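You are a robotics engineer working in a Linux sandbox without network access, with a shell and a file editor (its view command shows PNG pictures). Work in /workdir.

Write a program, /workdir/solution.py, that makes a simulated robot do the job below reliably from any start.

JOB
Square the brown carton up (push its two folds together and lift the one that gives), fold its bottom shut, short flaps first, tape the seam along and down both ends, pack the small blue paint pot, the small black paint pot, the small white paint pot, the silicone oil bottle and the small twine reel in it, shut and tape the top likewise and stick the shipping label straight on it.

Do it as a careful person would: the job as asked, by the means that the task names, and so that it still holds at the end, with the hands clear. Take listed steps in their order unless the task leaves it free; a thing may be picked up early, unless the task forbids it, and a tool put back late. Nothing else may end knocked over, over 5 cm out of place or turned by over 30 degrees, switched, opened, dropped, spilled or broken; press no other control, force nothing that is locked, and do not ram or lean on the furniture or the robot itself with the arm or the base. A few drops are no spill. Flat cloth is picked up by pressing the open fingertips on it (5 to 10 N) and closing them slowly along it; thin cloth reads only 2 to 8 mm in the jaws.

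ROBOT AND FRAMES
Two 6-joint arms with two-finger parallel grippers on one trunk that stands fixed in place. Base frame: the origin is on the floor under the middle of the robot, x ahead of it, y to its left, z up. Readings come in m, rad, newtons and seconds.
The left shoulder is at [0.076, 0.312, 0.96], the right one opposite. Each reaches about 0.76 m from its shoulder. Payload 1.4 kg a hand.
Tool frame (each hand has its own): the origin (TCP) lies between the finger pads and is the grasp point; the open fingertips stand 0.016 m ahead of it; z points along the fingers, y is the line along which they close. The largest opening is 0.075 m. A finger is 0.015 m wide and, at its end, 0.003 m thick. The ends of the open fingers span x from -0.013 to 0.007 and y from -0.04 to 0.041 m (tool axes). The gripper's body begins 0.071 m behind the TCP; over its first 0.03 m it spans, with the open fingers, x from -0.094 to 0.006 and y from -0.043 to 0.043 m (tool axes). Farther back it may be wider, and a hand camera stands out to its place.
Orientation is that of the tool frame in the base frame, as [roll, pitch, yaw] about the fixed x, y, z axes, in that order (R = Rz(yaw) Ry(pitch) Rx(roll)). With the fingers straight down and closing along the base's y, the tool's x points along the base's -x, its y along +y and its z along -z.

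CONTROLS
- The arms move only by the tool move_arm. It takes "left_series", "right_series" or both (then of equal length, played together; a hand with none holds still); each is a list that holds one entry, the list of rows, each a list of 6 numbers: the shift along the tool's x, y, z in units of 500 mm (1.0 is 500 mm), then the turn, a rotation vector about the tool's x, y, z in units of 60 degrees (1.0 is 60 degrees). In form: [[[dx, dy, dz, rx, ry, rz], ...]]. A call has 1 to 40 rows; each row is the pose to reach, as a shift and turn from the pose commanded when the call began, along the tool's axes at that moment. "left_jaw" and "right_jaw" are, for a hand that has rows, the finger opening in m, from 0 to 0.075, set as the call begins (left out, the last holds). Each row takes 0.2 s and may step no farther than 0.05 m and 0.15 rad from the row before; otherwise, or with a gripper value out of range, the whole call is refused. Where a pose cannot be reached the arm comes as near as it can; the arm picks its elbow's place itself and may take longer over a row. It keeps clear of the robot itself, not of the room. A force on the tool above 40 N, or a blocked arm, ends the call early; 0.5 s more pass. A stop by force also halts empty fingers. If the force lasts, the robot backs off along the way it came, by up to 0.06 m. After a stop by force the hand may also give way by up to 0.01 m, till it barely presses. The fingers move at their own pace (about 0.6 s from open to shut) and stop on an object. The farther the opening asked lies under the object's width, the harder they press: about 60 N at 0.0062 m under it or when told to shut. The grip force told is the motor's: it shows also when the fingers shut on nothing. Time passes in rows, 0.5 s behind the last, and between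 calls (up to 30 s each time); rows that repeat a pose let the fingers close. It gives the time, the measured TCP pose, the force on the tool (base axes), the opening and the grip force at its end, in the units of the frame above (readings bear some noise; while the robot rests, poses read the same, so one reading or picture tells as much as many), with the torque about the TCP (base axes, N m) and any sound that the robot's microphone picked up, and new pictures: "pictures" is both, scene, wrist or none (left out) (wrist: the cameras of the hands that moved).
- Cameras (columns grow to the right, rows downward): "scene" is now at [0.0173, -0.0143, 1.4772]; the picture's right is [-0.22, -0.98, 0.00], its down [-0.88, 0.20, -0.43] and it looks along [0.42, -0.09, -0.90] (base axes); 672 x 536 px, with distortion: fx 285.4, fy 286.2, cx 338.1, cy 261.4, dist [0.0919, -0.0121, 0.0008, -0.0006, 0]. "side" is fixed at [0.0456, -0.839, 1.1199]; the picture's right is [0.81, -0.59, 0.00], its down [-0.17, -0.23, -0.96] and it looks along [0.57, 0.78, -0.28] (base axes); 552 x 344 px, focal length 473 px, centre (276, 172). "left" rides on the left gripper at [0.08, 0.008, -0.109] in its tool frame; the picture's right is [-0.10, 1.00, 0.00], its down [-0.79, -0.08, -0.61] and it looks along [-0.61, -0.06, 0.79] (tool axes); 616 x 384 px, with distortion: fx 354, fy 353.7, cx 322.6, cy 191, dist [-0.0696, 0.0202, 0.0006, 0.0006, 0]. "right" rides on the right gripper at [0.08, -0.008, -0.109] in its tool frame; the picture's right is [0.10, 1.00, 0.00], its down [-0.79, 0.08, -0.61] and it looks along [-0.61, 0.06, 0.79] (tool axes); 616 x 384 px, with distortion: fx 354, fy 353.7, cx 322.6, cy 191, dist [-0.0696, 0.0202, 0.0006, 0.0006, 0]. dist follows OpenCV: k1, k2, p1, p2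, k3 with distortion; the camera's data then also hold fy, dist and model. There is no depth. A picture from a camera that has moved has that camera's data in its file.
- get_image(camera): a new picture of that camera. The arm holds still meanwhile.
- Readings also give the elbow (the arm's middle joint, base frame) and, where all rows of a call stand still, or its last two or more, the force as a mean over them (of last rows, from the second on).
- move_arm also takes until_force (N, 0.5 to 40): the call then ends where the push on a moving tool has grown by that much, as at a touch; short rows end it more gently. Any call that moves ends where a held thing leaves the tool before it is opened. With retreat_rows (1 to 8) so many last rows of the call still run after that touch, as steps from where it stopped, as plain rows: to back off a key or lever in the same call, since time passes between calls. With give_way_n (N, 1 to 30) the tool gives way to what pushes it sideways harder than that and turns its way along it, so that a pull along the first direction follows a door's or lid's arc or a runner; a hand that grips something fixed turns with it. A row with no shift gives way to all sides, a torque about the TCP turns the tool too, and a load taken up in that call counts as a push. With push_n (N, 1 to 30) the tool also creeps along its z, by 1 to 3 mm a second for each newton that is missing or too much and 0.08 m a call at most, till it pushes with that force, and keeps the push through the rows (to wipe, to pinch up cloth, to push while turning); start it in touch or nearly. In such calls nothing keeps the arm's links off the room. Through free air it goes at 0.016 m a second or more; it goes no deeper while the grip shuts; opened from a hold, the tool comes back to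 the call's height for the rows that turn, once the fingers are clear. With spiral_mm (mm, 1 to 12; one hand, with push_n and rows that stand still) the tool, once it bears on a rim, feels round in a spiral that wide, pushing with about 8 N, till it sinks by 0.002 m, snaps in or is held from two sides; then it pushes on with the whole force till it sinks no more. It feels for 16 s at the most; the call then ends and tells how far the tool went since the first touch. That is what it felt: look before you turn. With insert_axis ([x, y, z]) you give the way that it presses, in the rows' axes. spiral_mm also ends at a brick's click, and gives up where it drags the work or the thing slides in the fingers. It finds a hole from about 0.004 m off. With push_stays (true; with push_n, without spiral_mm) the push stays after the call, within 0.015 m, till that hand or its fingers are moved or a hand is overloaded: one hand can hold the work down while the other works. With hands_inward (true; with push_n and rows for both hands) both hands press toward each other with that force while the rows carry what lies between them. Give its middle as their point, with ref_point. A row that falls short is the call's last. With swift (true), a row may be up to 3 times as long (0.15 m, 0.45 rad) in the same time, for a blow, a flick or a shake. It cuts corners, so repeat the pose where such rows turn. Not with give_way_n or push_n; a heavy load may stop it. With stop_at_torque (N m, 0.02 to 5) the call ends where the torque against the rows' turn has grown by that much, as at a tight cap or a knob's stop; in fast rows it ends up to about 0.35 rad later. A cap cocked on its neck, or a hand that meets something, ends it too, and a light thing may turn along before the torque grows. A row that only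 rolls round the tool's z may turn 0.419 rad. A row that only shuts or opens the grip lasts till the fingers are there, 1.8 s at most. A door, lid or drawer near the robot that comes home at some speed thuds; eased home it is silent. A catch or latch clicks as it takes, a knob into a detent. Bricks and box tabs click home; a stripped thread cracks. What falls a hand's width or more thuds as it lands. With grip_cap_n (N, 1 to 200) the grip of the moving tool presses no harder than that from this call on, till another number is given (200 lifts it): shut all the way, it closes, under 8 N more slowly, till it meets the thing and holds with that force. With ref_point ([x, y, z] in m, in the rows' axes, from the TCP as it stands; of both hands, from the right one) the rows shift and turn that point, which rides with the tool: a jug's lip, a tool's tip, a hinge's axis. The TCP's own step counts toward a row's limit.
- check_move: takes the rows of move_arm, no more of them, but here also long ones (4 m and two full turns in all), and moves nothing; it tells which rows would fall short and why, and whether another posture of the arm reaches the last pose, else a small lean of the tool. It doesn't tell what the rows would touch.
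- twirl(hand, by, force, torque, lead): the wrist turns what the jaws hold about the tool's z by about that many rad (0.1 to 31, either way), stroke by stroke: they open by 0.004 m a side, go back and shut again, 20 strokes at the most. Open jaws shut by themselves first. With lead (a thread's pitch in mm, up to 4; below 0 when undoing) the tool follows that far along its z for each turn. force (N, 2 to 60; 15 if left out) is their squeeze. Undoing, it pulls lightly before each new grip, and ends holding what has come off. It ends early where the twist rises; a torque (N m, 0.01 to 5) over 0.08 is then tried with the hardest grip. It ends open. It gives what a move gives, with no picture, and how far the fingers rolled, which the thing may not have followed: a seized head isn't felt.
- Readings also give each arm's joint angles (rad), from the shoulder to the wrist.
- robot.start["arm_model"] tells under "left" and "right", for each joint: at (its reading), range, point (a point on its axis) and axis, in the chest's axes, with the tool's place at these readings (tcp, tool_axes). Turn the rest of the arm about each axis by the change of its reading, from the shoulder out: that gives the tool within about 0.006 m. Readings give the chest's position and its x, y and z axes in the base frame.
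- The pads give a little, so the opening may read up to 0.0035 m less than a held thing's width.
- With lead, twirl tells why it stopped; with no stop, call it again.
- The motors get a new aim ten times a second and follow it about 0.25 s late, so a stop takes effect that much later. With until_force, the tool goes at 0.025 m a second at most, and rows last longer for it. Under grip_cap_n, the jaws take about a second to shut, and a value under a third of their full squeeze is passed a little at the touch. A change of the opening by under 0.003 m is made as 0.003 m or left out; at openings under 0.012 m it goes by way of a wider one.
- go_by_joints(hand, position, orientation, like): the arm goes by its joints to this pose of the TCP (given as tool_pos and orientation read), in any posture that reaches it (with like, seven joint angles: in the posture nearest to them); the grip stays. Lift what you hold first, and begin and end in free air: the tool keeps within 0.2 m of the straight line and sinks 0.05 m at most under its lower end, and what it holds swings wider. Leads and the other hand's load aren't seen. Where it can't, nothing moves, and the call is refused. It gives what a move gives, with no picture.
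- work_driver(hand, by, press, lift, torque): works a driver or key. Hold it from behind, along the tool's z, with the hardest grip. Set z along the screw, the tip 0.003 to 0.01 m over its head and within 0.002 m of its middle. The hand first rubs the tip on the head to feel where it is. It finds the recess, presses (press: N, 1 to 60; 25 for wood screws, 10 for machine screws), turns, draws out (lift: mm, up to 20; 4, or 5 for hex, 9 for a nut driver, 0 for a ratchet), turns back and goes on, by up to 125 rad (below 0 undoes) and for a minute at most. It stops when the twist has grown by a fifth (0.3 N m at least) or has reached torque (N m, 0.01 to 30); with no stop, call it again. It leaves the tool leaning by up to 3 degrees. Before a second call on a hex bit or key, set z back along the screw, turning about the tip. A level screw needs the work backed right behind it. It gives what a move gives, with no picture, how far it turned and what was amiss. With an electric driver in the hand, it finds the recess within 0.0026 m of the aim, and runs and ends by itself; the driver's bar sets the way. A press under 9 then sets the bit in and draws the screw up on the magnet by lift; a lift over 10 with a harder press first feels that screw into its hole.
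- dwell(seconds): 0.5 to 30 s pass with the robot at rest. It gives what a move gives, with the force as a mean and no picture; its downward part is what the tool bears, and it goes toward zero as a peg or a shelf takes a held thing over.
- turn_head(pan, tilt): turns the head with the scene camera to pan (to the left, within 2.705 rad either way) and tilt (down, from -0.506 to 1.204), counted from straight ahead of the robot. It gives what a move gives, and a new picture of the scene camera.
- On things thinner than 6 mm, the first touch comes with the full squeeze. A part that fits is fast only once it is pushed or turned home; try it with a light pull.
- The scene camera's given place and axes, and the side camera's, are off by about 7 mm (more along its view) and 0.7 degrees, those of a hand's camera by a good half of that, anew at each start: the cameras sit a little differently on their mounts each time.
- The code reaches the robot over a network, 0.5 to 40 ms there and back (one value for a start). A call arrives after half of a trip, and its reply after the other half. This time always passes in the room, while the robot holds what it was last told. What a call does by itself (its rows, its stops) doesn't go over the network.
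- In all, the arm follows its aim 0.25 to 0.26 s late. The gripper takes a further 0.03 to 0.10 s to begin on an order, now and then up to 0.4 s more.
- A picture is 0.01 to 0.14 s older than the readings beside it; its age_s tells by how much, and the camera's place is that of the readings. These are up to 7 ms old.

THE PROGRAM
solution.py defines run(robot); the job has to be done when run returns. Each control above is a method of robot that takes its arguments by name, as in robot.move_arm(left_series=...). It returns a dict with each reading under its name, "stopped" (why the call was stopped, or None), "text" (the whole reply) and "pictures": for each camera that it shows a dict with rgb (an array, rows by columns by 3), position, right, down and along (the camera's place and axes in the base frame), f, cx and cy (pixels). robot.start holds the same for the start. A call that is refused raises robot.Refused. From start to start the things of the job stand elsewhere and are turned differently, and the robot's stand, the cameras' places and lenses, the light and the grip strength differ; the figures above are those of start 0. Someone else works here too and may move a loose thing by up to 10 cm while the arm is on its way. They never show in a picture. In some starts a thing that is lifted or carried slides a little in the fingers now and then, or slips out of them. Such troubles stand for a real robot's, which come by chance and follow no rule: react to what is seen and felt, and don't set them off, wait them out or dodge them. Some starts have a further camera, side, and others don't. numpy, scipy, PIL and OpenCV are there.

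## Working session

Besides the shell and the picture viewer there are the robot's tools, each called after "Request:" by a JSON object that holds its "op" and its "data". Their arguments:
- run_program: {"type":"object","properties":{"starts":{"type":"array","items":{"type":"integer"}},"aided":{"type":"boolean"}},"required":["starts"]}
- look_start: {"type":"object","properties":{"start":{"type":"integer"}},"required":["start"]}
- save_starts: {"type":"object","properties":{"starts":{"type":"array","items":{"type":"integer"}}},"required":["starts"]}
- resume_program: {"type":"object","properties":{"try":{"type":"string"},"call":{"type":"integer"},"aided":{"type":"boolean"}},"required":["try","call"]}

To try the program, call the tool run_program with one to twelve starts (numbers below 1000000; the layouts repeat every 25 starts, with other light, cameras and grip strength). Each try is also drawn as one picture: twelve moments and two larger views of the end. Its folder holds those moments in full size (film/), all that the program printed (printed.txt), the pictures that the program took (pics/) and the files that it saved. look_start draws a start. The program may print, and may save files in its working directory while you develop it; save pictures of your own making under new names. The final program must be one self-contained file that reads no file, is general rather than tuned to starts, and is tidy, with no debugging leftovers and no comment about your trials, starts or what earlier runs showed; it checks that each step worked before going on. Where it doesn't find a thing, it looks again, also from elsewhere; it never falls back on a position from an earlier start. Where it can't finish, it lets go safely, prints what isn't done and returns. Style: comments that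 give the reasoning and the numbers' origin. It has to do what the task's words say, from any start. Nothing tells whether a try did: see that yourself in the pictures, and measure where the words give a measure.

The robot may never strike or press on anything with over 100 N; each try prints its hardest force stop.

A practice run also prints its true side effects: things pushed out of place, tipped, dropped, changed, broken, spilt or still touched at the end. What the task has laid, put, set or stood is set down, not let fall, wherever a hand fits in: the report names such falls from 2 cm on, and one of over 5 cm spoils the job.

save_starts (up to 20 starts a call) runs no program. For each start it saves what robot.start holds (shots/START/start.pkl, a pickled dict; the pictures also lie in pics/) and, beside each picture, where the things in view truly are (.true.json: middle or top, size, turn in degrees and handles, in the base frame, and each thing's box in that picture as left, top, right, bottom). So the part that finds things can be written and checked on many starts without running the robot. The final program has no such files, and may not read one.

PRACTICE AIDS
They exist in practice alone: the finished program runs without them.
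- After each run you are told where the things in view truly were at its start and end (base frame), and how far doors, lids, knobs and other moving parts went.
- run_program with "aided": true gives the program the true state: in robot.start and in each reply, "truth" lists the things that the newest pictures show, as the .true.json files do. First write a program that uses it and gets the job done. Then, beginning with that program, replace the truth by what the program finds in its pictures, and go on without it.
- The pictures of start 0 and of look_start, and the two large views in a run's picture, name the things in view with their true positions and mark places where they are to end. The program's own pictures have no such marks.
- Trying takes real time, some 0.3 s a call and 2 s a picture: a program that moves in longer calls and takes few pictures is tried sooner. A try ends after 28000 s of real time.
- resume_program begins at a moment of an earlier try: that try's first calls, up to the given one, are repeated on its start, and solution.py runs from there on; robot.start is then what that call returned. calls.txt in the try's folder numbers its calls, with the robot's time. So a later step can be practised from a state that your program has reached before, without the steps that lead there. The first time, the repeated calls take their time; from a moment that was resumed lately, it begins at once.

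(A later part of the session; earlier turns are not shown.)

```bash
cd /workdir; sed -n 1,430p src/p5_job.py
```

```text
from p4_bench import *  #dev

# ---------------------------------------------------------------------------------------------
# The job's steps
# ---------------------------------------------------------------------------------------------

TRIES = 4
FLAT_FOLDS = HALF_LENGTH, -HALF_LENGTH - 2 * HALF_WIDTH  # y of the flat carton's two folds

ITEM_JAW, ITEM_GRIP = 0.07, 20  # that force carries the items and dents none
# The right hand packs with its camera to the right and raised. In the carton's right half that
# stays above the right flap. For each item: x, y in the carton and the hand's lean from the wall.
PACKING_AIM = aim(0, 9, 180)
SLOTS = (0.044, -0.076, 14), (-0.044, -0.076, -14), (0.044, -0.01, 14), (0, -0.043, 0), (-0.044, -0.01, -14)
LABEL_ASIDE = -0.022  # on the near half of the top, as the card on the bench shows it


class Roller:
    """Guides the gun's roller in the plane of the seam: y along it, z up from the upper creases.

    Tape sticks only under 3 N or more, and at 8 N the held carton slides. The force readings are too
    rough for that, so the joints' springs are set for the force, with their friction allowed for.
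    """
    TOP = CARD + ROLLER_RADIUS

    def __init__(self, arm, carton, grip):
        self.arm, self.carton, self.grip, self.part = arm, carton, grip, app(inv(grip), ROLLER)
        self.last, self.friction, self.steering = arm.angles, np.zeros(6), np.zeros(3)

    @staticmethod
    def pose(carton, y, z, lean=0.0):
        """The gun nose down with its roller at y, z."""
        return touching(carton.point(0, y, z), carton.pose[:3, :3] @ Rx(-lean) @ axes([-1, 0, 0], -UP), ROLLER)

    @property
    def place(self):
        return app(inv(self.carton.pose), app(self.arm.pose, self.part)) - UP * self.carton.rim

    def move(self, y, z, push=ZERO):
        """One step toward y, z: with this push along it, and steered by the last miss across it."""
        arm, normal = self.arm, push / max(np.linalg.norm(push), 1e-9)
        # The gun leans more as it goes, as the wrist needs.
        pose = self.pose(self.carton, y, z, np.interp(y, [-0.11, -0.05, 0.04], [0, 2, 15])) @ self.grip
        angles = arm.solve(pose)[0]
        self.friction += (abs(angles - self.last) / 0.008).clip(0, 1) * (np.sign(angles - self.last) * FRICTION
                                                                         - self.friction)
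        self.last = angles
        self.steering -= 0.4 * normal * (normal @ self.steering)
        force = self.carton.pose[:3, :3] @ (push + self.steering)
        before = arm.rig.heard.count('rip')  #dev
        arm.rig.play({arm: [arm.target(pose, force, self.part, self.friction / SERVO)]}, 0.008)
        miss = self.place - [0, y, z]
        print(f'({normal[1] + normal[2]:.0f}', *(self.place * 1000).round().astype(int), end='r' * (arm.rig.heard.count('rip') - before) + ') ') if VERBOSE else 0  #dev
        if np.abs(miss).max() > 0.045:
            raise Trouble('the roller has lost the carton')
        self.steering = (self.steering - 80 * (miss - normal * (normal @ miss))).clip(-3, 3)

    def climb(self, z):
        """Set the tape on the right wall at z and roll up it on to the top. Returns y at the wall."""
        push = np.array([0, 6.0, 0])
        for share in (0.5, 1, 1):
            self.move(self.place[1], z, share * push)
        wall = self.place[1]
        if abs(wall + HALF_LENGTH + ROLLER_RADIUS) > 0.025:
            raise Trouble('the roller does not meet the wall')
        while self.place[2] < -0.012 and z < 0.01:
            z += 0.01 if z < -0.025 else 0.005
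            self.move(wall, z, push)
            wall += (self.place[1] - wall).clip(-0.004, 0.004) / 2
        # Pushed over the edge it would spring ahead by 10 mm for each newton, so it is lifted round.
        for ahead, z in ((0, z), (0, 0.012), (0.004, self.TOP + 0.01), (0.018, self.TOP + 0.012)):
            self.move(wall + ahead, z)
        for _ in range(4):
            if self.place[1] < wall + 0.016:
                self.move(wall + 0.022, self.TOP + 0.012)
        for push in (3, 6):
            self.move(max(self.place[1], wall + 0.02), self.TOP, -push * UP)
        return wall

    def run(self, end):
        start = self.place[1]
        for y in np.linspace(start, end, 2 + int(abs(end - start) / 0.014))[1:]:
            if self.place[2] < 0:
                raise Trouble('the roller has run off the top')
            self.move(y, self.place[2], -6 * UP)


class Job(Workplace):
    def __init__(self, robot):
        super().__init__(robot)
        self.flat_goal = self.home = self.in_hand = self.taken_at = None

    # ----- Squaring up -----

    def lean_at_fold(self, arm, flat):
        """How a hand best leans (heading, tilt, roll) with its fingertips at its fold, and the merit.

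        The hands lean outward by about 45 degrees, so that the walls can rise between them, and
        they should face the folds as squarely as their reach allows.
        """
        if arm is self.left:
            y, best = FLAT_FOLDS[0] + 0.011, (-75, 42)
            leans = itertools.product((-90, -75, -60, -45), (30, 36, 42, 48, 54), (-90, 90))
        else:
            y, best = FLAT_FOLDS[1] - 0.017, (62, 45)
            leans = itertools.product((35, 44, 53, 62, 75), (38, 45), (90, -90))
        return arm.choose(leans, lambda lean: [touching(app(flat, [0, y, z]), flat[:3, :3] @ aim(*lean))
                                               for z in (0, 0.04)], self.clutter('carton'),
                          cost=lambda lean: abs(lean[0] - best[0]) / 600 + abs(lean[1] - best[1]) / 300)

    def make_room(self):
        """Lay the gun out of the way, and choose where the carton is squared and where it stands."""
        self.park()
        self.gun_rest = self.rest_for_gun()
        self.move_gun(self.gun_rest)

        def merit(flat):
            # Standing the carton up is easiest from x = 0.49, y = -0.18.
            return (sum(self.lean_at_fold(arm, flat)[1] for arm in self.rig.arms)
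                    - 0.2 * abs(flat[1, 3] + 0.18) - 0.8 * abs(flat[0, 3] - 0.49) - abs(yaw_of(flat)) / 600)

        self.flat_goal = max((on_table(x, y, yaw) for x in (0.43, 0.46, 0.49) if x > self.edge + 0.08
                              for y in np.arange(-0.36, -0.17, 0.015) for yaw in (-20, -10, 0, 10)), key=merit)
        # Both hands reach all of the carton at y = -0.225. To turn it needs a circle of 0.132 m,
        # and the items' mat goes up to 0.055 m beyond them.
        self.home = on_table(max(0.46, self.edge + 0.1),
                             min(-0.225, *(pose[1, 3] - 0.19 for pose in self.items.values())), 4)
        while self.feeder_box().distance(self.home[:3, 3] + [0.02, 0, 0.03]) < 0.15:
            self.home[1, 3] -= 0.005
        if VERBOSE: print('  rest', self.gun_rest[:2, 3].round(2), round(yaw_of(self.gun_rest)), 'flat', self.flat_goal[:2, 3], round(yaw_of(self.flat_goal)), *[(self.lean_at_fold(a, self.flat_goal)[0], np.round(a.chosen, 3)) for a in self.rig.arms], 'home', self.home[:2, 3].round(3))  #dev

    def move_gun(self, place):
        self.take_gun(self.plain_grip(self.gun, place))
        self.put_gun(place)
        self.park(self.right)
        self.gun = self.track('tape gun', gun, self.gun, range(-30, 31, 10)).pose
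        if apart(self.gun, place) > 0.025 or abs(wrapped(yaw_of(self.gun) - yaw_of(place))) > 8:
            raise Trouble('the gun does not lie where it was put')

    def put_gun_back(self):
        self.move_gun(self.gun_home)

    def slide_flat(self):
        """Slide the flat carton to its place under the open fingertips, which hold better than the bench."""
        arm, goal = self.right, self.flat_goal

        def fingers(flat, z):
            return touching(app(flat, [0, -0.08, z]), flat[:3, :3] @ aim(0, 15))

        for _ in range(4):
            self.locate_lying()
            if apart(self.lying, goal) < 0.015 and abs(yaw_of(inv(goal) @ self.lying)) < 5:
                return
            self.approach(self.locate_lying,
                          lambda: arm.travel(fingers(self.lying, 0.05), self.clutter(), jaw=0.075))
            start = self.lying
            arm.lead([fingers(start, 0.025)])
            arm.go(fingers(start, 0.007), push=-8 * UP, step=0.01)
            # The bench's friction takes about half of the push.
            push = 4 * unit(goal[:3, 3] - start[:3, 3]) - 8 * UP
            arm.go(fingers(blend(start, goal, 0.5), 0.007), fingers(goal, 0.007), push=push, step=0.012)
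            arm.lead([fingers(goal, 0.007)], 4, push, step=0.012)
            arm.go(moved(arm.pose, UP * 0.06), step=0.015)
            self.lying = goal
            self.park(arm)
        if apart(self.locate_lying(), goal) > 0.03 or abs(yaw_of(inv(goal) @ self.lying)) > 15:
            raise Trouble('the flat carton does not slide to its place')

    def push_folds(self):
        """Press the two folds together and lift the right one, which gives."""
        left, right = self.rig.arms
        stop, (heading, tilt, roll) = (self.lean_at_fold(arm, self.lying)[0] for arm in self.rig.arms)

        def at_left(out, z):
            return touching(app(self.lying, [0, FLAT_FOLDS[0] + out, z]), self.lying[:3, :3] @ aim(*stop))

        def at_right(out, z, tilt=tilt):
            return touching(app(self.lying, [0, FLAT_FOLDS[1] - out, z]),
                            self.lying[:3, :3] @ aim(heading, tilt, roll))

        def under_wall(angle, along, tilt):
            """The right fingertips that far along the right wall when it has risen by angle."""
            _, y, z = Rx(-angle) @ [0, -along, 0]
            return at_right(-2 * HALF_WIDTH - y, z + 0.004, tilt)

        def hover():
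            left.travel(at_left(0.011, 0.045), self.clutter(), 0, 0.015)
            # The gap between the right fingertips takes the fold's edge.
            right.travel(at_right(0.017, 0.045), self.clutter(), 0.008, 0.015)

        self.approach(self.locate_lying, hover)
        self.rig.lead([(at_left(0.011, z), at_right(0.017, z)) for z in (0.025, 0.008, -0.002)])
        inward = self.lying[:3, 1]
        # The squeeze gives the friction that lifts the fold; as the wall rises it is eased off.
        for squeeze, *place in ((4, 0, 0.15, tilt), (12, 0, 0.15, tilt), (12, 12, 0.15, tilt), (6, 20, 0.15, tilt),
                                (3, 40, 0.147, tilt), (1, 65, 0.14, 40), (1, 90, 0.13, 35), (1, 105, 0.12, 35)):
            lift = inward * squeeze + UP * (1 if place[0] else -2)
            self.rig.play({left: [left.target(at_left(-0.001, 0.004), -inward * squeeze - 3 * UP)],
                           right: [right.target(under_wall(*place), lift)]}, 0.012)
            trace(f'F{squeeze} a{place[0]}', self.lying)  #dev
        left.go(at_left(0.02, 0.05), at_left(0.06, 0.17), step=0.02)
        self.park(left)
        # The creases spring back by about 50 degrees, so they are opened by that much too far.
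        right.go(*[under_wall(angle, 0.11, 35) for angle in (120, 140)], step=0.012)
        trace('over', self.lying)  #dev
        right.go(*[under_wall(angle, 0.11, 40) for angle in (120, 100, 80, 60, 45)], step=0.012)
        right.go(moved(right.pose, [0, -0.03, 0.06]))

    def square_up(self):
        self.slide_flat()
        self.push_folds()
        self.square = 80.0
        self.park()
        self.locate_lying()
        if self.square < 70:
            raise Trouble('the carton is not square')

    def stand_up(self):
        """Pinch the upper one of the near flaps and tip the lying carton over its far edge."""
        arm, hold = self.right, FLAP - 0.022  # from the flap's crease to the pinch
        taped = self.far_flaps.any()
        beyond = CARD if taped else FLAP

        def pinch(edge, angle, tilt, raised=0.0):
            """For the carton tipped by angle, with the flap raised about its crease."""
            crease = edge @ frame(R=Ry(angle)) @ frame([-WALL - beyond, 0, 2 * HALF_WIDTH + 0.002], Ry(raised))
            return frame(app(crease, [-hold, 0, 0]), edge[:3, :3] @ aim(0, tilt, 90))

        def far_edge():
            return self.lying @ frame([WALL / 2 + beyond, -2 * HALF_WIDTH * np.cos(np.radians(self.square)), 0])

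        def way_in(tilt):
            # The lower finger comes down behind the flap's edge and then slips under it.
            pose, back = pinch(far_edge(), 0, tilt), self.lying[:3, :3] @ [-0.04, 0, 0]
            return [moved(pose, back + UP * 0.05), moved(pose, back), pose]

        tilt = arm.choose((70, 62, 54, 46), way_in, opening=0.06, cost=lambda tilt: -tilt / 400)[0]
        if VERBOSE: print('   tilt', tilt, np.round(arm.chosen, 3))  #dev
        self.approach(self.locate_lying, lambda: arm.travel(way_in(tilt)[0], self.clutter(), 0.06, 0.015))
        start, goal = far_edge(), self.home @ frame([-HALF_WIDTH, 0, 0])
        goal[0, 3] = max(goal[0, 3], self.edge + 0.07)
        arm.lead(way_in(tilt), 4)
        # The flap has to line up with the fingers as they shut, or they press the carton flat.
        arm.go(pinch(start, 0, tilt, 78 - tilt), jaw=0.02, step=0.01)
        if not 0.001 < arm.grip(0, FULL_GRIP) < 0.006:
            raise Trouble('the fingers missed the flap')
        # The far edge trails behind up to the angle at which the carton balances on it: 59 degrees,
        # or 38 with that end shut. Listed are the share of the pull, that angle and the hand's tilt.
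        for pulled, angle, tilt in ((0.05, 18, min(tilt + 4, 68)),
                                    *(((1, 24, 54), (1, 36, 44)) if taped else ((0.6, 36, 42), (1, 45, 24)))):
            arm.go(pinch(blend(start, goal, pulled), angle, tilt, 12 if taped else 15))
            trace(f'tip {angle}', goal)  #dev
        # Between loose fingers the edge bears on the bench again, and they steer the carton over it.
        arm.grip(0.02)
        arm.go(*[pinch(goal, angle, min(tilt, max(84 - angle, 24))) for angle in (48, 60, 75, 92)], step=0.02)
        trace('up', goal)  #dev
        arm.grip(0.06)
        arm.go(moved(arm.pose, UP * 0.06), step=0.02)
        trace('out', goal)  #dev
        self.carton = Standing(goal @ frame([HALF_WIDTH, 0, 0]), UPRIGHT if taped else BOTTOM_UP, self.square)
        self.park()
        self.locate_carton()

    # ----- The flaps -----

    def hover_over(self, arm, pose_of, jaw=0.0):
        """Bring a hand over a pose on the carton."""
        self.approach(self.locate_carton, lambda: arm.travel(moved(pose_of(), UP * 0.035), self.clutter(), jaw, 0.015))

    def pinch_flap(self, side):
        """Pinch an upright flap with slanting fingers, which bends it in by 45 degrees.

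        A mere push would slide the carton. Returns the hand's pose for any angle of the flap.
        """
        arm, carton = self.right, self.carton

        def pinching(way, angle, hand=None):
            slant, roll, place = way
            return frame(app(carton.flap(side, angle), [0, place, FLAP - 0.015]),
                         carton.flap(side, hand or angle)[:3, :3] @ Rx(slant) @ aim(0, 0, roll))

        def poses(way):
            astride = pinching(way, carton.flaps[side] + 14, 45)
            return [moved(astride, UP * 0.07), astride, pinching(way, 45), pinching(way, 75 if side == FAR else 45)]

        # The far flap is taken from the right, clear of the near flap and of the left hand.
        ways = (itertools.product((35, 40, 45, 50), [90], [-0.08]) if side == FAR else
                itertools.product(range(-40, 41, 10), (-90, 90), np.arange(-3, 4) * 0.01))
        plates = carton.plates(carton.pose, carton.square, *carton.flaps)
        way = arm.choose(ways, poses, [] if side == FAR else plates[:3 * side + 1] + plates[3 * side + 2:], 0.06,
                         cost=lambda way: -way[0] / 1000 if side == FAR else abs(way[0]) / 1000 + abs(way[2]) / 2)[0]
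        if VERBOSE: print('   way', side, way, np.round(arm.chosen, 3))  #dev
        self.approach(self.locate_carton, lambda: arm.travel(poses(way)[0], self.clutter(), 0.07, 0.015))
        over, astride, bent, _ = poses(way)
        arm.lead([blend(over, astride, 0.6), astride], 4)
        for share, jaw in ((0.4, 0.04), (0.8, 0.02), (1, 0.004)):
            arm.lead([blend(astride, bent, share)], 4, jaw=jaw)
        trace(f'bent {arm.squeeze}', carton.pose)  #dev
        carton.flaps[side] = 45
        return lambda angle, hand=None: pinching(way, angle, hand)

    def release_flap(self, side, pinching, rest):
        """Let a pinched flap spring back to its rest, and draw the fingers off it without a touch."""
        arm, loose = self.right, pinching(rest, 45)
        arm.go(pinching(45), step=0.012)
        arm.grip(0.03)
        arm.go(loose, jaw=0.03 + (45 - min(rest, 45)) * 0.0017, step=0.01)
        out = moved(loose, 0.05 * self.carton.flap(side, 40)[:3, 2])
        arm.go(out, moved(out, UP * 0.05), step=0.02)
        trace('left', self.carton.pose)  #dev
        self.carton.flaps[side] = rest

    def start_flap(self, side):
        """Bend a short flap in so far that it can be pressed down from above."""
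        if self.carton.flaps[side] < 12:
            self.release_flap(side, self.pinch_flap(side), STARTED)
            # On its way in between the long flaps it has pulled the carton halfway square.
            self.carton.square = (self.carton.square + 90) / 2

    def crease_flap(self, side):
        """Fold a short flap on down into the carton, so far that it springs back only to shut."""
        arm, carton, k = self.right, self.carton, 1 if side == LEFT else -1

        def shape(angle):
            # On its way down between the long walls the flap pulls the carton square.
            return Standing(carton.pose, carton.rim, np.interp(angle, [10, 110], [carton.square, 88]))

        def pressing(angle):
            lean = np.interp(angle, [56, 110], [35, 0])
            R = shape(angle).flap(side)[:3, :3] @ Rz(-90 * k) @ Rx(lean * k) @ aim(0, 10)
            return shape(angle).folding(side, angle, R, 0.033 * k, edges=OPEN_EDGE * [1, k, 1])

        self.start_flap(side)
        angles = carton.way_down(side, 56)
        self.hover_over(arm, lambda: pressing(angles[0]), 0.075)
        arm.lead([moved(pressing(angles[0]), UP * 0.012), *map(pressing, angles)], 9)
        trace('56', carton.pose)  #dev
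        arm.lead([pressing(angle) for angle in range(64, 129, 8)], 12)
        trace('128', carton.pose)  #dev
        # The other finger comes down outside the wall. 11 mm between them make 170 degrees.
        astride = touching(app(shape(128).flap(side), [-0.008, 0.033 * k, -0.036]), pressing(128)[:3, :3])
        for share in (0.25, 0.5, 0.75, 1):
            arm.lead([blend(pressing(128), astride, share)], 12, jaw=0.075 - 0.05 * share)
        arm.grip(0.011)
        caught = arm.squeeze > 0.7  # the crease pushes back with 2 N
        trace(f'pinched {arm.squeeze}', carton.pose)  #dev
        arm.grip(0.04)
        arm.go(moved(arm.pose, UP * 0.02), jaw=0.06, step=0.01)
        arm.go(moved(arm.pose, UP * 0.12), step=0.02)
        trace('out', carton.pose)  #dev
        if not caught:
            raise Trouble('the flap has slipped past the fingers')
        carton.flaps[side], carton.square = 95, 88

    def fold(self, arm, side, poses):
        """Push a flap down through poses that lie 8 degrees apart, and hold it there."""
        arm.lead([moved(poses[0], UP * 0.012), *poses[:-5]], 10)
        trace('half', self.carton.pose)  #dev
        arm.lead(poses[-5:], 15)
        trace('down', self.carton.pose)  #dev
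        if arm.pose[2, 3] > poses[-1][2, 3] + 0.022:
            raise Trouble('a flap does not go down')
        self.carton.flaps[side] = 90

    def hold_right_flap(self):
        """Over the packed things the right flap cannot be creased, so the right hand holds it shut."""
        carton = self.carton

        def poses():
            # At the end the hand swings round to the right, out of the near flap's way.
            first, last = frame(R=carton.aim(-40, 17, -120)), frame(R=carton.aim(35, 18, -55))
            return ([carton.folding(RIGHT, angle, first[:3, :3], 0.035) for angle in carton.way_down(RIGHT, 88)]
                    + [touching(app(carton.flap(RIGHT, angle), [0, 0.035, 0.056]), blend(first, last, share)[:3, :3])
                       for angle, share in ((92, 0.5), (96, 1))])

        self.start_flap(RIGHT)
        self.hover_over(self.right, lambda: poses()[0])
        self.fold(self.right, RIGHT, poses())

    def fold_near_flap(self):
        """The left hand folds it, while the right one holds the right flap shut or the far one still."""
        left, right, carton = self.left, self.right, self.carton
        pinching = self.hold_right_flap() if carton.flaps[RIGHT] < 60 else self.pinch_flap(FAR)
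        self.locate_carton(True, free=[left])
        poses = [carton.folding(NEAR, angle, carton.aim(-80, 52, -90), -0.045)
                 for angle in (*carton.way_down(NEAR, 88), 92, 92)]
        left.travel(moved(poses[0], UP * 0.035), self.clutter(), 0, 0.015)
        self.fold(left, NEAR, poses)
        left.go(poses[-6], moved(poses[-9], UP * 0.06), step=0.02)
        carton.flaps[NEAR] = SPRUNG
        self.park(left)
        if pinching:
            self.fold_far_flap(pinching)
        else:
            right.go(moved(right.pose, [0, -0.02, 0.12]))

    def fold_far_flap(self, pinching=None):
        pinching = pinching or self.pinch_flap(FAR)
        # At 80 degrees the lower finger meets the short flap.
        self.right.lead([pinching(angle) for angle in (56, 68, 80, 80)], 6, step=0.012)
        trace('far', self.carton.pose)  #dev
        self.right.go(pinching(62), step=0.012)
        self.release_flap(FAR, pinching, SPRUNG - 6)

    def fold_flaps(self):
        """Fold those flaps that stand open, the short ones first."""
        carton = self.carton
        steps = [(LEFT, lambda: self.crease_flap(LEFT)), (RIGHT, lambda: self.crease_flap(RIGHT)),
                 (NEAR, self.fold_near_flap), (FAR, self.fold_far_flap)]
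        for side, step in steps:
            if carton.flaps[side] < (70 if side % 2 else 33) and (side != RIGHT or carton.rim == BOTTOM_UP):
                self.place_carton(self.home, 0.035)
                step()
                self.park()
                self.locate_carton()
                if carton.flaps[side] < 30:
                    raise Trouble('a flap still stands open')

    def hold_flaps(self):
        """Each left fingertip takes one long flap down, near the left end, and keeps 10 N on it."""
        arm, carton, reach = self.left, self.carton, 0.054

        def pressing(angle):
            return touching(carton.point(0, 0.075, 0.002 + reach * np.cos(np.radians(angle))), carton.aim(-68, 37), HEEL)

        def opening(angle):
            return min(0.075, 2 * (HALF_WIDTH - reach * np.sin(np.radians(angle))) - 0.003)

        angles = [angle for angle in (45, 55, 65, 75, 85, 91) if angle > carton.flaps[NEAR] - 10]
        self.hover_over(arm, lambda: pressing(angles[0]), opening(angles[0]))
```

```bash
cd /workdir; sed -n 431,862p src/p5_job.py
```

```text
        arm.lead([moved(pressing(angles[0]), UP * 0.015)], part=HEEL)
        for angle in angles:
            arm.lead([pressing(angle)], 14, part=HEEL, jaw=opening(angle))
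        # The push to the right stands against the roller's.
        arm.go(arm.pose, push=carton.pose[:3, :3] @ [0, -2.5, -10], part=HEEL, step=0.01)
        trace('held', carton.pose)  #dev
        # The short flaps under them may keep them 10 degrees up, till the roller comes.
        if app(arm.pose, HEEL)[2] > carton.point(0, 0, 0.027)[2]:
            raise Trouble('the long flaps do not go down')
        carton.flaps = SHUT.copy()
        self.locate_carton(True, free=[self.right])
        if carton.flaps.min() < 70:
            raise Trouble('a flap still stands open')

    # ----- Taping -----

    def tape_half(self):
        """Lay a strip from 56 mm down the right wall, over the edge, to 40 mm past the middle.

        The gun cannot be brought down the left wall, so the carton is turned round for the other half.
        """
        left, right, carton = self.left, self.right, self.carton
        self.fold_flaps()
        self.place_carton(self.home, 0.025)
        self.hold_flaps()
        self.take_gun(WORKING_GRIP, free=[right])
        right.travel(Roller.pose(carton, -0.16, 0.01) @ self.grip, self.clutter())
        right.lead([Roller.pose(carton, -0.16, 0.01) @ self.grip] * 2, 12)
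        self.see_gun_in_hand()
        right.lead([Roller.pose(carton, -0.135, z) @ self.grip for z in (-0.025, -0.056, -0.056)], 12)
        self.rig.heard, roller = '', Roller(right, carton, self.grip)
        wall = roller.climb(-0.056)
        trace('corner', carton.pose)  #dev
        roller.run(wall + 0.06)
        # By now the tape holds the flaps, and the gun needs the left hand's place.
        left.go(left.pose, moved(left.pose, carton.pose[:3, :3] @ [0, 0.07, 0.02]), step=0.02)
        self.park(left)
        roller.run(0.04)
        trace('laid', carton.pose)  #dev
        # Lifting the gun draws the tape across the blade.
        right.go(*[Roller.pose(carton, 0.04, z, 15) @ self.grip for z in (0.045, 0.14)], step=0.015)
        if VERBOSE: print('   heard', self.rig.heard.count('rip'), self.rig.heard.count('snap'))  #dev
        self.put_gun(self.gun_rest)
        self.park()
        self.locate_carton()
        self.check_tape()

    def check_tape(self):
        carton, picture = self.carton, self.look_at_end()
        taped = self.tape_on_end(picture)
        # The strip is 48 mm wide: 12 grid places, so 72 of them are 24 mm of its length.
        if (taped[:, 1] > carton.rim - 0.04).sum() < 72:
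            raise Trouble('the tape does not run down the end')
        seam = app(carton.pose, cuboid((-0.006, 0.006), np.arange(-0.095, 0.01, 0.005), [carton.rim + CARD]))
        for each in (picture, self.eye.scene()):
            # Where the tape mirrors a lamp it shows neither its own colour nor the card's.
            covered = each.at(np.maximum(each.layer('tape'), 1 - each.layer('card')), each.project(seam)).mean()
            print('   covered', round(covered, 2))  #dev
            if covered > 0.75:
                return
        raise Trouble('the tape does not cover the seam')

    # ----- Packing -----

    def grasp(self, arm, item, foot, tilts=None):
        """The best tool pose on the top of an item that stands at foot, and its merit."""
        top = foot[:3, 3] + UP * item.grip
        if arm is self.right:
            # A lean across the fingers gains reach; as they shut, the item rocks into line with them.
            options = [(Rz(heading) @ Rx(lean) @ PACKING_AIM, lean / 150)
                       for heading in range(-120, -14, 15) for lean in (0, 5, 10, 15)]
        else:
            options = [(aim(arm.heading(top) + aside, tilt), abs(aside) / 1000 + tilt / 1000)
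                       for aside in range(-45, 46, 15) for tilt in tilts or (15, 25, 35)]
        (R, _), merit = arm.choose(options, lambda option: [frame(top + UP * z, option[0]) for z in (0, 0.05)],
                                   self.clutter(item), ITEM_JAW, cost=lambda option: option[1])
        return frame(top, R), merit

    def take_item(self, arm, item, tilts=None):
        def pose():
            return self.grasp(arm, item, self.items[item], tilts)[0]

        def hover():
            # 20 mm toward the camera's side, so that it sees the whole item.
            arm.travel(moved(pose() @ frame([0.02, 0, 0]), UP * 0.05), self.clutter(), ITEM_JAW, 0.015)

        self.approach(lambda near: self.locate_item(item, near and arm), hover)
        grasp = pose()
        if VERBOSE: print('   grasp', arm.name, np.round(arm.chosen, 3))  #dev
        arm.lead([moved(grasp, UP * z) for z in (0.04, 0.025, 0.01, 0, 0)], 6)
        if arm.grip(0, ITEM_GRIP) > item.held + 0.004:
            # Too deep: the fingertips are on its shoulder.
            arm.grip(0.06)
            arm.lead([moved(grasp, UP * 0.006)] * 2, 6)
            arm.grip(0)
        if abs(arm.opening - item.held) > 0.005:
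            raise Trouble(f'the fingers missed the {item.name}')
        trace('grip', self.items[item])  #dev
        # One ball holds all of it that hangs below the fingers; each weighs under 1 N.
        arm.load = Load([*grasp[2, :3] * (0.02 - item.grip), 0.032], 0.6)
        self.in_hand, self.taken_at = item, grasp
        arm.go(moved(grasp, UP * 0.05), step=0.015)
        self.feel_item(arm)

    def feel_item(self, arm):
        if arm.opening < self.in_hand.held / 2:
            raise Trouble(f'the {self.in_hand.name} has slipped out of the fingers')

    def let_go_item(self, arm, jaw):
        self.feel_item(arm)
        self.in_hand, arm.load = None, Load()
        arm.grip(jaw)

    def set_down(self, arm, pose):
        """Stand the held item on the bench, with the tool at this pose."""
        arm.travel(moved(pose, UP * 0.04), self.clutter(self.in_hand), margin=0.012)
        arm.lead([moved(pose, UP * z) for z in (0.02, 0.006, -0.002)], 5, step=0.012)
        self.let_go_item(arm, ITEM_JAW)
        arm.go(moved(pose, UP * 0.06), step=0.02)

    def relay(self, item):
        """The left hand brings an item to the free place at which the right one takes it best."""
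        arm, picture, start = self.left, self.eye.scene(), self.items[item]
        places = [ground(picture, x, y) for x in np.arange(self.edge + 0.04, 0.55, 0.015)
                  for y in np.arange(-0.15, 0.2, 0.015) if np.hypot(x - SHOULDER[0], y + SHOULDER[1]) < 0.56]
        places = [foot for foot, even in places if even > 0.8]
        if not places:
            raise Trouble('there is no free place between the hands')
        goal = max(places, key=lambda foot: sum(self.grasp(hand, item, foot)[1] for hand in self.rig.arms)
                   - 0.2 * apart(foot, start))
        tilts = max(([15], [25], [35]), key=lambda tilts: sum(self.grasp(arm, item, foot, tilts)[1]
                                                              for foot in (start, goal)))
        if VERBOSE: print('   relay', goal[:3, 3], len(places), tilts, [round(self.grasp(hand, item, goal)[1], 2) for hand in self.rig.arms])  #dev
        self.take_item(arm, item, tilts)
        self.set_down(arm, self.grasp(arm, item, goal, tilts)[0])
        self.items[item] = goal
        self.park(arm)

    def pack(self, item):
        arm, carton = self.right, self.carton
        if item not in self.items:
            return
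        self.place_carton(self.home, 0.035)
        picture = self.eye.scene()
        for each in self.items:
            self.locate_item(each, picture=picture)
        if self.grasp(arm, item, self.items[item])[1] < -0.2:
            self.relay(item)
        self.take_item(arm, item)
        x, y, lean = SLOTS[ITEMS.index(item)]

        def holding(share, z, pitch=0.0):
            """The tool pose with the item's lowest edge z above the floor, that far toward its place."""
            foot = [share * x, np.interp(share, [0, 0.7], [-0.045, y]),
                    2 * CARD + z + item.width / 2 * abs(np.sin(np.radians(share * lean)))]
            return carton.pose @ frame(foot, Rx(pitch) @ Ry(-share * lean) @ Rz(-90)) @ frame(UP * item.grip, PACKING_AIM)

        def way_in():
            # In between the flaps, then aside while still above what is packed. There the hand
            # stands upright for a while, so that the fingers' backs pass the left flap's edge.
            return [holding(0, 0.195), holding(0, 0.14), holding(0.4, 0.1, 9), holding(0.7, 0.075, 9),
                    holding(0.9, 0.04), holding(1, 0.008), holding(1, -0.001)]

        self.approach(lambda near: self.locate_carton(near, [self.left]) if near else carton.pose,
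                      lambda: arm.travel(way_in()[0], self.clutter(item), margin=0.015))
        self.feel_item(arm)
        arm.lead(way_in(), 5)
        trace('in', carton.pose)  #dev
        self.feel_item(arm)
        if arm.pose[2, 3] > way_in()[-1][2, 3] + 0.018:
            raise Trouble(f"the {item.name} does not come down on the carton's floor")
        self.let_go_item(arm, item.held + 0.014)
        del self.items[item]
        arm.go(*way_in()[-3::-1], step=0.02)
        self.park()

    # ----- The label -----

    def take_label(self):
        """Pinch the end that stands out from the feeder, and peel the label off upward."""
        arm = self.left

        def locate(near):
            self.feeder = self.track('label', feeder, self.feeder, range(-30, 31, 15)).pose
            return self.feeder

        def pinch(x, z=0.0):
            # The free end curls up by about 15 mm.
            return self.feeder @ frame([x, 0, 0.015 + z], aim(0, 78, 90))

        self.approach(locate, lambda: arm.travel(pinch(-0.12, 0.01), self.clutter(), 0.03, 0.015))
        arm.lead([pinch(x) for x in (-0.1, -0.1, -0.075, -0.065, -0.065)])
        trace('at', self.feeder)  #dev
        arm.grip(0, FULL_GRIP)
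        arm.go(pinch(-0.07, 0.015), pinch(-0.09, 0.04), pinch(-0.15, 0.08), step=0.01)
        trace('peeled', self.feeder)  #dev
        picture = self.eye.scene()
        far_end = app(self.feeder, cuboid(np.arange(0.03, 0.055, 0.005), np.arange(-0.03, 0.031, 0.005), [0]))
        print('   on feeder', picture.at(picture.layer('white'), picture.project(far_end)).mean().round(2))  #dev
        if picture.at(picture.layer('white'), picture.project(far_end)).mean() > 0.4:
            raise Trouble('the label is still on its feeder')
        arm.load = Load([0, 0, 0.07, 0.05], 0.01)

    def stick_label(self):
        """The left hand lays it along the seam; the right fingertips hold it, then dab it down."""
        left, right, carton = self.left, self.right, self.carton

        def laying(y, z):
            return touching(carton.point(LABEL_ASIDE, y, CARD + z), carton.aim(-90, 70, 90))

        def dabbing(y, z):
            return touching(carton.point(LABEL_ASIDE, y, CARD + z), carton.aim(90, 15))

        def dab(y):
            right.lead([dabbing(y, 0.018)])
            right.go(dabbing(y, 0), push=-7 * UP, step=0.01)

        if not left.load.weight:
            self.place_carton(self.home)
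            self.take_label()
        self.approach(lambda near: self.locate_carton(near, [right]),
                      lambda: left.travel(laying(0.04, 0.11), self.clutter()))
        # Its free end hangs down, touches first and sticks; the hand gives way as the rest comes down.
        left.lead([laying(y, z) for y, z in ((0.03, 0.08), (0.03, 0.06), (0.036, 0.04), (0.04, 0.025), (0.04, 0.015))], 5)
        trace('laid', carton.pose)  #dev
        right.travel(dabbing(-0.035, 0.04), self.clutter(), 0.035, 0.015)
        dab(-0.035)
        trace('held', carton.pose)  #dev
        left.load = Load()
        left.grip(0.006)
        left.go(*[laying(0.04 + out, 0.015 + out / 5) for out in (0.015, 0.03, 0.06)], step=0.005)
        left.go(laying(0.14, 0.08))
        self.park(left)
        for y in (-0.035, -0.012, 0.012, 0.035):
            if y > -0.03:
                dab(y)
            right.go(dabbing(y, 0.025))
        self.park()
        trace('end', carton.pose)  #dev

    def check_label(self):
        top = self.locate_carton() @ frame([LABEL_ASIDE, 0, UPRIGHT + CARD], Rz(90))
        off = inv(top) @ self.find('label', label, top, (0.06, 0.06), (-20, 0, 20)).pose
        print('   label', (off[:2, 3] * 1000).round(), round(yaw_of(off), 1))  #dev
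        if abs(yaw_of(off)) > 8 or abs(off[0, 3]) > HALF_LENGTH - 0.057 or abs(off[1, 3]) > 0.02:
            raise Trouble('the label does not lie straight on the top')

    # ----- Turning the shut carton -----

    def wring(self, goal, by):
        """Squeeze two facing walls, bring the carton to the goal's place and turn it clockwise.

        The squeeze runs from the left hand to the right one. They reach from where it points ahead
        to where it points to the right, so one stroke turns the carton by about a quarter.
        """
        left, right, carton = self.left, self.right, self.carton

        def hands(place, heading, out=0.0, up=0.0):
            half = (HALF_WIDTH, HALF_LENGTH)[quarters % 2]
            M = frame(place + UP * (carton.rim - 0.03 + up), Rz(heading))
            # The fingertips stand 8 mm to either side, so that the squeeze helps the turn.
            aside = 0.008 * np.clip(by / 30, -1, 1)
            near, far = app(M, [[-half - 0.004 - out, 0.015 + aside, 0], [half + 0.006 + out, 0.015 - aside, 0.01]])
            # Upright, the right hand can follow a quarter turn; leaning, both stay clear of open flaps.
            if by > 45:
                return (touching(near, aim(np.interp(heading, [-100, 30], [-68, -50]), 52, 90)),
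                        touching(far, aim(heading, 0), HEEL))
            return touching(near, aim(-68, 48, -90)), touching(far, aim(50, 45, 90))

        def start():
            return carton.pose[:3, 3], yaw_of(carton.pose @ frame(R=Rz(-90 * quarters)))

        def hover():
            right.travel(hands(*start(), 0.028, 0.05)[1], self.clutter(), 0, 0.015)
            left.travel(hands(*start(), 0.035)[0], self.clutter(), 0, 0.015)

        quarters = round((yaw_of(carton.pose) - by / 2 + (45 if by > 45 else 80)) / 90)
        self.approach(self.locate_carton, hover)
        (place, heading), end = start(), goal[:3, 3]
        self.rig.lead([hands(place, heading, out) for out in (0.028, 0.015)])
        # First along the squeeze, which cannot slip; the carton turns a tenth less than the hands.
        line = Rz(heading)[:, 0]
        halfway = place + line * (line @ (end - place))
        way = [(place, heading)] + [(halfway + (end - halfway) * share, heading - 1.1 * by * share)
                                    for share in np.linspace(0, 1, 2 + int(abs(by) / 10))]
        targets = {left: [], right: []}
        for place, heading in way:
            for arm, pose, part in zip(self.rig.arms, hands(place, heading), (TIP, HEEL)):
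                targets[arm].append(arm.target(pose, -5 * arm.side * Rz(heading)[:, 0], part))
        self.rig.play(targets, 0.013)
        trace('wrung', goal)  #dev
        carton.pose = frame(end, Rz(-by) @ carton.pose[:3, :3])
        away = [hands(end, heading, out, up) for out, up in ((0, 0), (0.025, 0), (0.03, 0.06))]
        self.rig.play({arm: [arm.target(pair[k]) for pair in away] for k, arm in enumerate(self.rig.arms)}, 0.02)

    def place_carton(self, goal, near_enough=0.022):
        for strokes in itertools.count():
            self.locate_carton()
            by = (yaw_of(self.carton.pose) - yaw_of(goal) + 45) % 360 - 45
            # The same tolerance holds for the middle and for what the turn does 0.15 m from it.
            if max(apart(self.carton.pose, goal), 0.15 * np.radians(abs(by))) < near_enough:
                return
            if strokes == 5:
                raise Trouble('the carton does not get to its place')
            # Across the robot's view the carton is longer, and the left hand needs room before it.
            self.wring(moved(goal, [0.015 * (by > 110), 0, 0]), by if by < 110 else 93)
            self.park()

    def turn_round(self):
        self.place_carton(self.home @ frame(R=Rz(180)))
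        self.carton.pose = self.carton.pose @ frame(R=Rz(180))

    def lay_down(self):
        """Lift the carton between the fingertips, before its middle, so that it swings on to its side."""
        carton = self.carton
        self.place_carton(self.home)
        # x and z of the fingertips, and the hands' own turn. They begin just under its centre of
        # mass, 115 mm up, and rise no higher than its far edge needs to pass under them.
        way = (-0.02, 0.108, 0), (-0.015, 0.14, 12), (0, 0.162, 30), (0.01, 0.15, 42), (0.015, 0.105, 50)

        def poses(arm, lean, out=0.0):
            heading, pitch, roll = lean
            return [touching(app(carton.pose, [x, -arm.side * (HALF_LENGTH + 0.004 + out), z]),
                             carton.pose[:3, :3] @ Ry(pitch + by) @ aim(heading, 90, roll)) for x, z, by in way]

        def lean(arm):
            # The hand stays out of the carton's swing. The more squarely it faces it, the less it slips.
            swing = block(carton.pose, 0.34, 2 * HALF_LENGTH, 0.3)
            return arm.choose(itertools.product(arm.side * np.arange(40, 66, 5), (10, 20, 30), range(-90, 91, 30)),
                              lambda lean: poses(arm, lean) + poses(arm, lean, 0.035)[:1],
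                              [BENCH, swing, *self.clutter('carton')], behind=-0.025,
                              cost=lambda lean: (lean[1] - abs(lean[0])) / 400)[0]

        leans = {arm: lean(arm) for arm in self.rig.arms}
        print('   flip', *leans.values(), np.round(self.left.chosen, 3), np.round(self.right.chosen, 3))  #dev

        def hover():
            for arm in self.rig.arms:
                arm.travel(poses(arm, leans[arm], 0.035)[0], self.clutter(), 0)

        self.approach(self.locate_carton, hover)
        self.rig.lead([[poses(arm, leans[arm], out)[0] for arm in self.rig.arms] for out in (0.035, 0.015, 0.005)])
        # 7 N of squeeze hold the carton's 1.2 N and still let it turn.
        targets = {arm: [arm.target(pose, 7 * arm.side * carton.pose[:3, 1] + 0.6 * UP)
                         for pose in poses(arm, leans[arm])] for arm in self.rig.arms}
        self.rig.play({arm: way[:1] for arm, way in targets.items()}, 0.013)
        trace('flip 0', carton.pose)  #dev
        self.rig.play({arm: way[1:] for arm, way in targets.items()}, 0.013)
        trace('flip 1', carton.pose)  #dev
        self.rig.play({arm: [arm.target(moved(poses(arm, leans[arm], out)[-1], UP * up))
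                             for out, up in ((0, 0), (0.035, 0), (0.035, 0.03))] for arm in self.rig.arms}, 0.015)

    def turn_over(self):
        self.far_flaps = SHUT
        if self.carton is not None and self.carton.rim == BOTTOM_UP:
            self.lay_down()
            self.see_which_way_up()
        if self.carton is None:
            self.stand_up()
            self.see_which_way_up()
        if self.carton is None or self.carton.rim != UPRIGHT:
            raise Trouble('the carton has not come upright')

    def steps(self):
        def shut(end):
            return [(f'fold the {end} flaps', self.fold_flaps),
                    (f'tape the first half of the {end} seam', self.tape_half),
                    (f'turn the carton round for the rest of the {end} seam', self.turn_round),
                    (f'tape the second half of the {end} seam', self.tape_half)]

        return [('find the things', self.survey), ('make room', self.make_room),
                ('square the carton up', self.square_up), ('stand it up', self.stand_up),
                *shut('bottom'), ('turn the carton over', self.turn_over),
                *[(f'pack the {item.name}', lambda item=item: self.pack(item)) for item in ITEMS],
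                *shut('top'), ('stick the label on', self.stick_label),
                ('get the label straight', self.check_label), ('put the tape gun back', self.put_gun_back)]

    # ----- When a step does not come off -----

    def back_off(self, arm):
        """Take the strain off a hand, and draw it away from what it works on."""
        self.rig.play({arm: [arm.angles + arm.give(arm.angles)]})
        if arm.load.weight:
            arm.go(moved(arm.pose, UP * np.clip(TABLE + 0.25 - arm.pose[2, 3], 0.02, 0.2)), step=0.02)
        elif apart(arm.pose, PARKED[arm.name]) > 0.06:
            if arm.squeeze > 0.7 and arm.opening > 0.001:
                arm.grip(min(arm.opening + 0.025, 0.075))
            arm.go(moved(arm.pose @ frame([0, 0, -0.04]), UP * 0.02), step=0.015)

    def let_go(self):
        """Bring the hands clear, and set down the gun or an item that they still hold."""
        def put_away(arm):
            if arm is self.right and self.grip is not None:
                if arm.opening > HANDLE[0]:
                    self.put_gun(self.gun)
                arm.load, self.grip = Load(), None
            elif self.in_hand and arm.load.weight:
                if arm.opening > self.in_hand.held / 2:
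                    self.set_down(arm, self.taken_at)
                arm.load, self.in_hand = Load(), None

        for move, arm in itertools.product((self.back_off, put_away, self.park), (self.right, self.left)):
            try:
                move(arm)
            except Trouble as why:
                print(f'While letting go: {why}.')

    def attempt(self, name, step):
        """Each step begins by looking at how things are, so it can simply be done again."""
        for _ in range(TRIES):
            try:
                step()
                return True
            except Trouble as why:
                print(f'Could not {name}: {why}.')
                print('FAILED', D.n, [f'{f.name}:{f.lineno}' for f in traceback.extract_tb(why.__traceback__)][1:])  #dev
                if not RETRY: return False  #dev
                self.let_go()
        return False


def run(robot):
    job = Job(robot)
    steps = job.steps()
    for done, (name, step) in enumerate(steps):
        if not job.attempt(name, step):
            left_over = steps[done:-1]
            if job.gun_rest is not None and not job.attempt(*steps[-1]):
                left_over.append(steps[-1])
            print('Not done: ' + '; '.join(name for name, _ in left_over) + '.')
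            return
    print('The job is done.')
```

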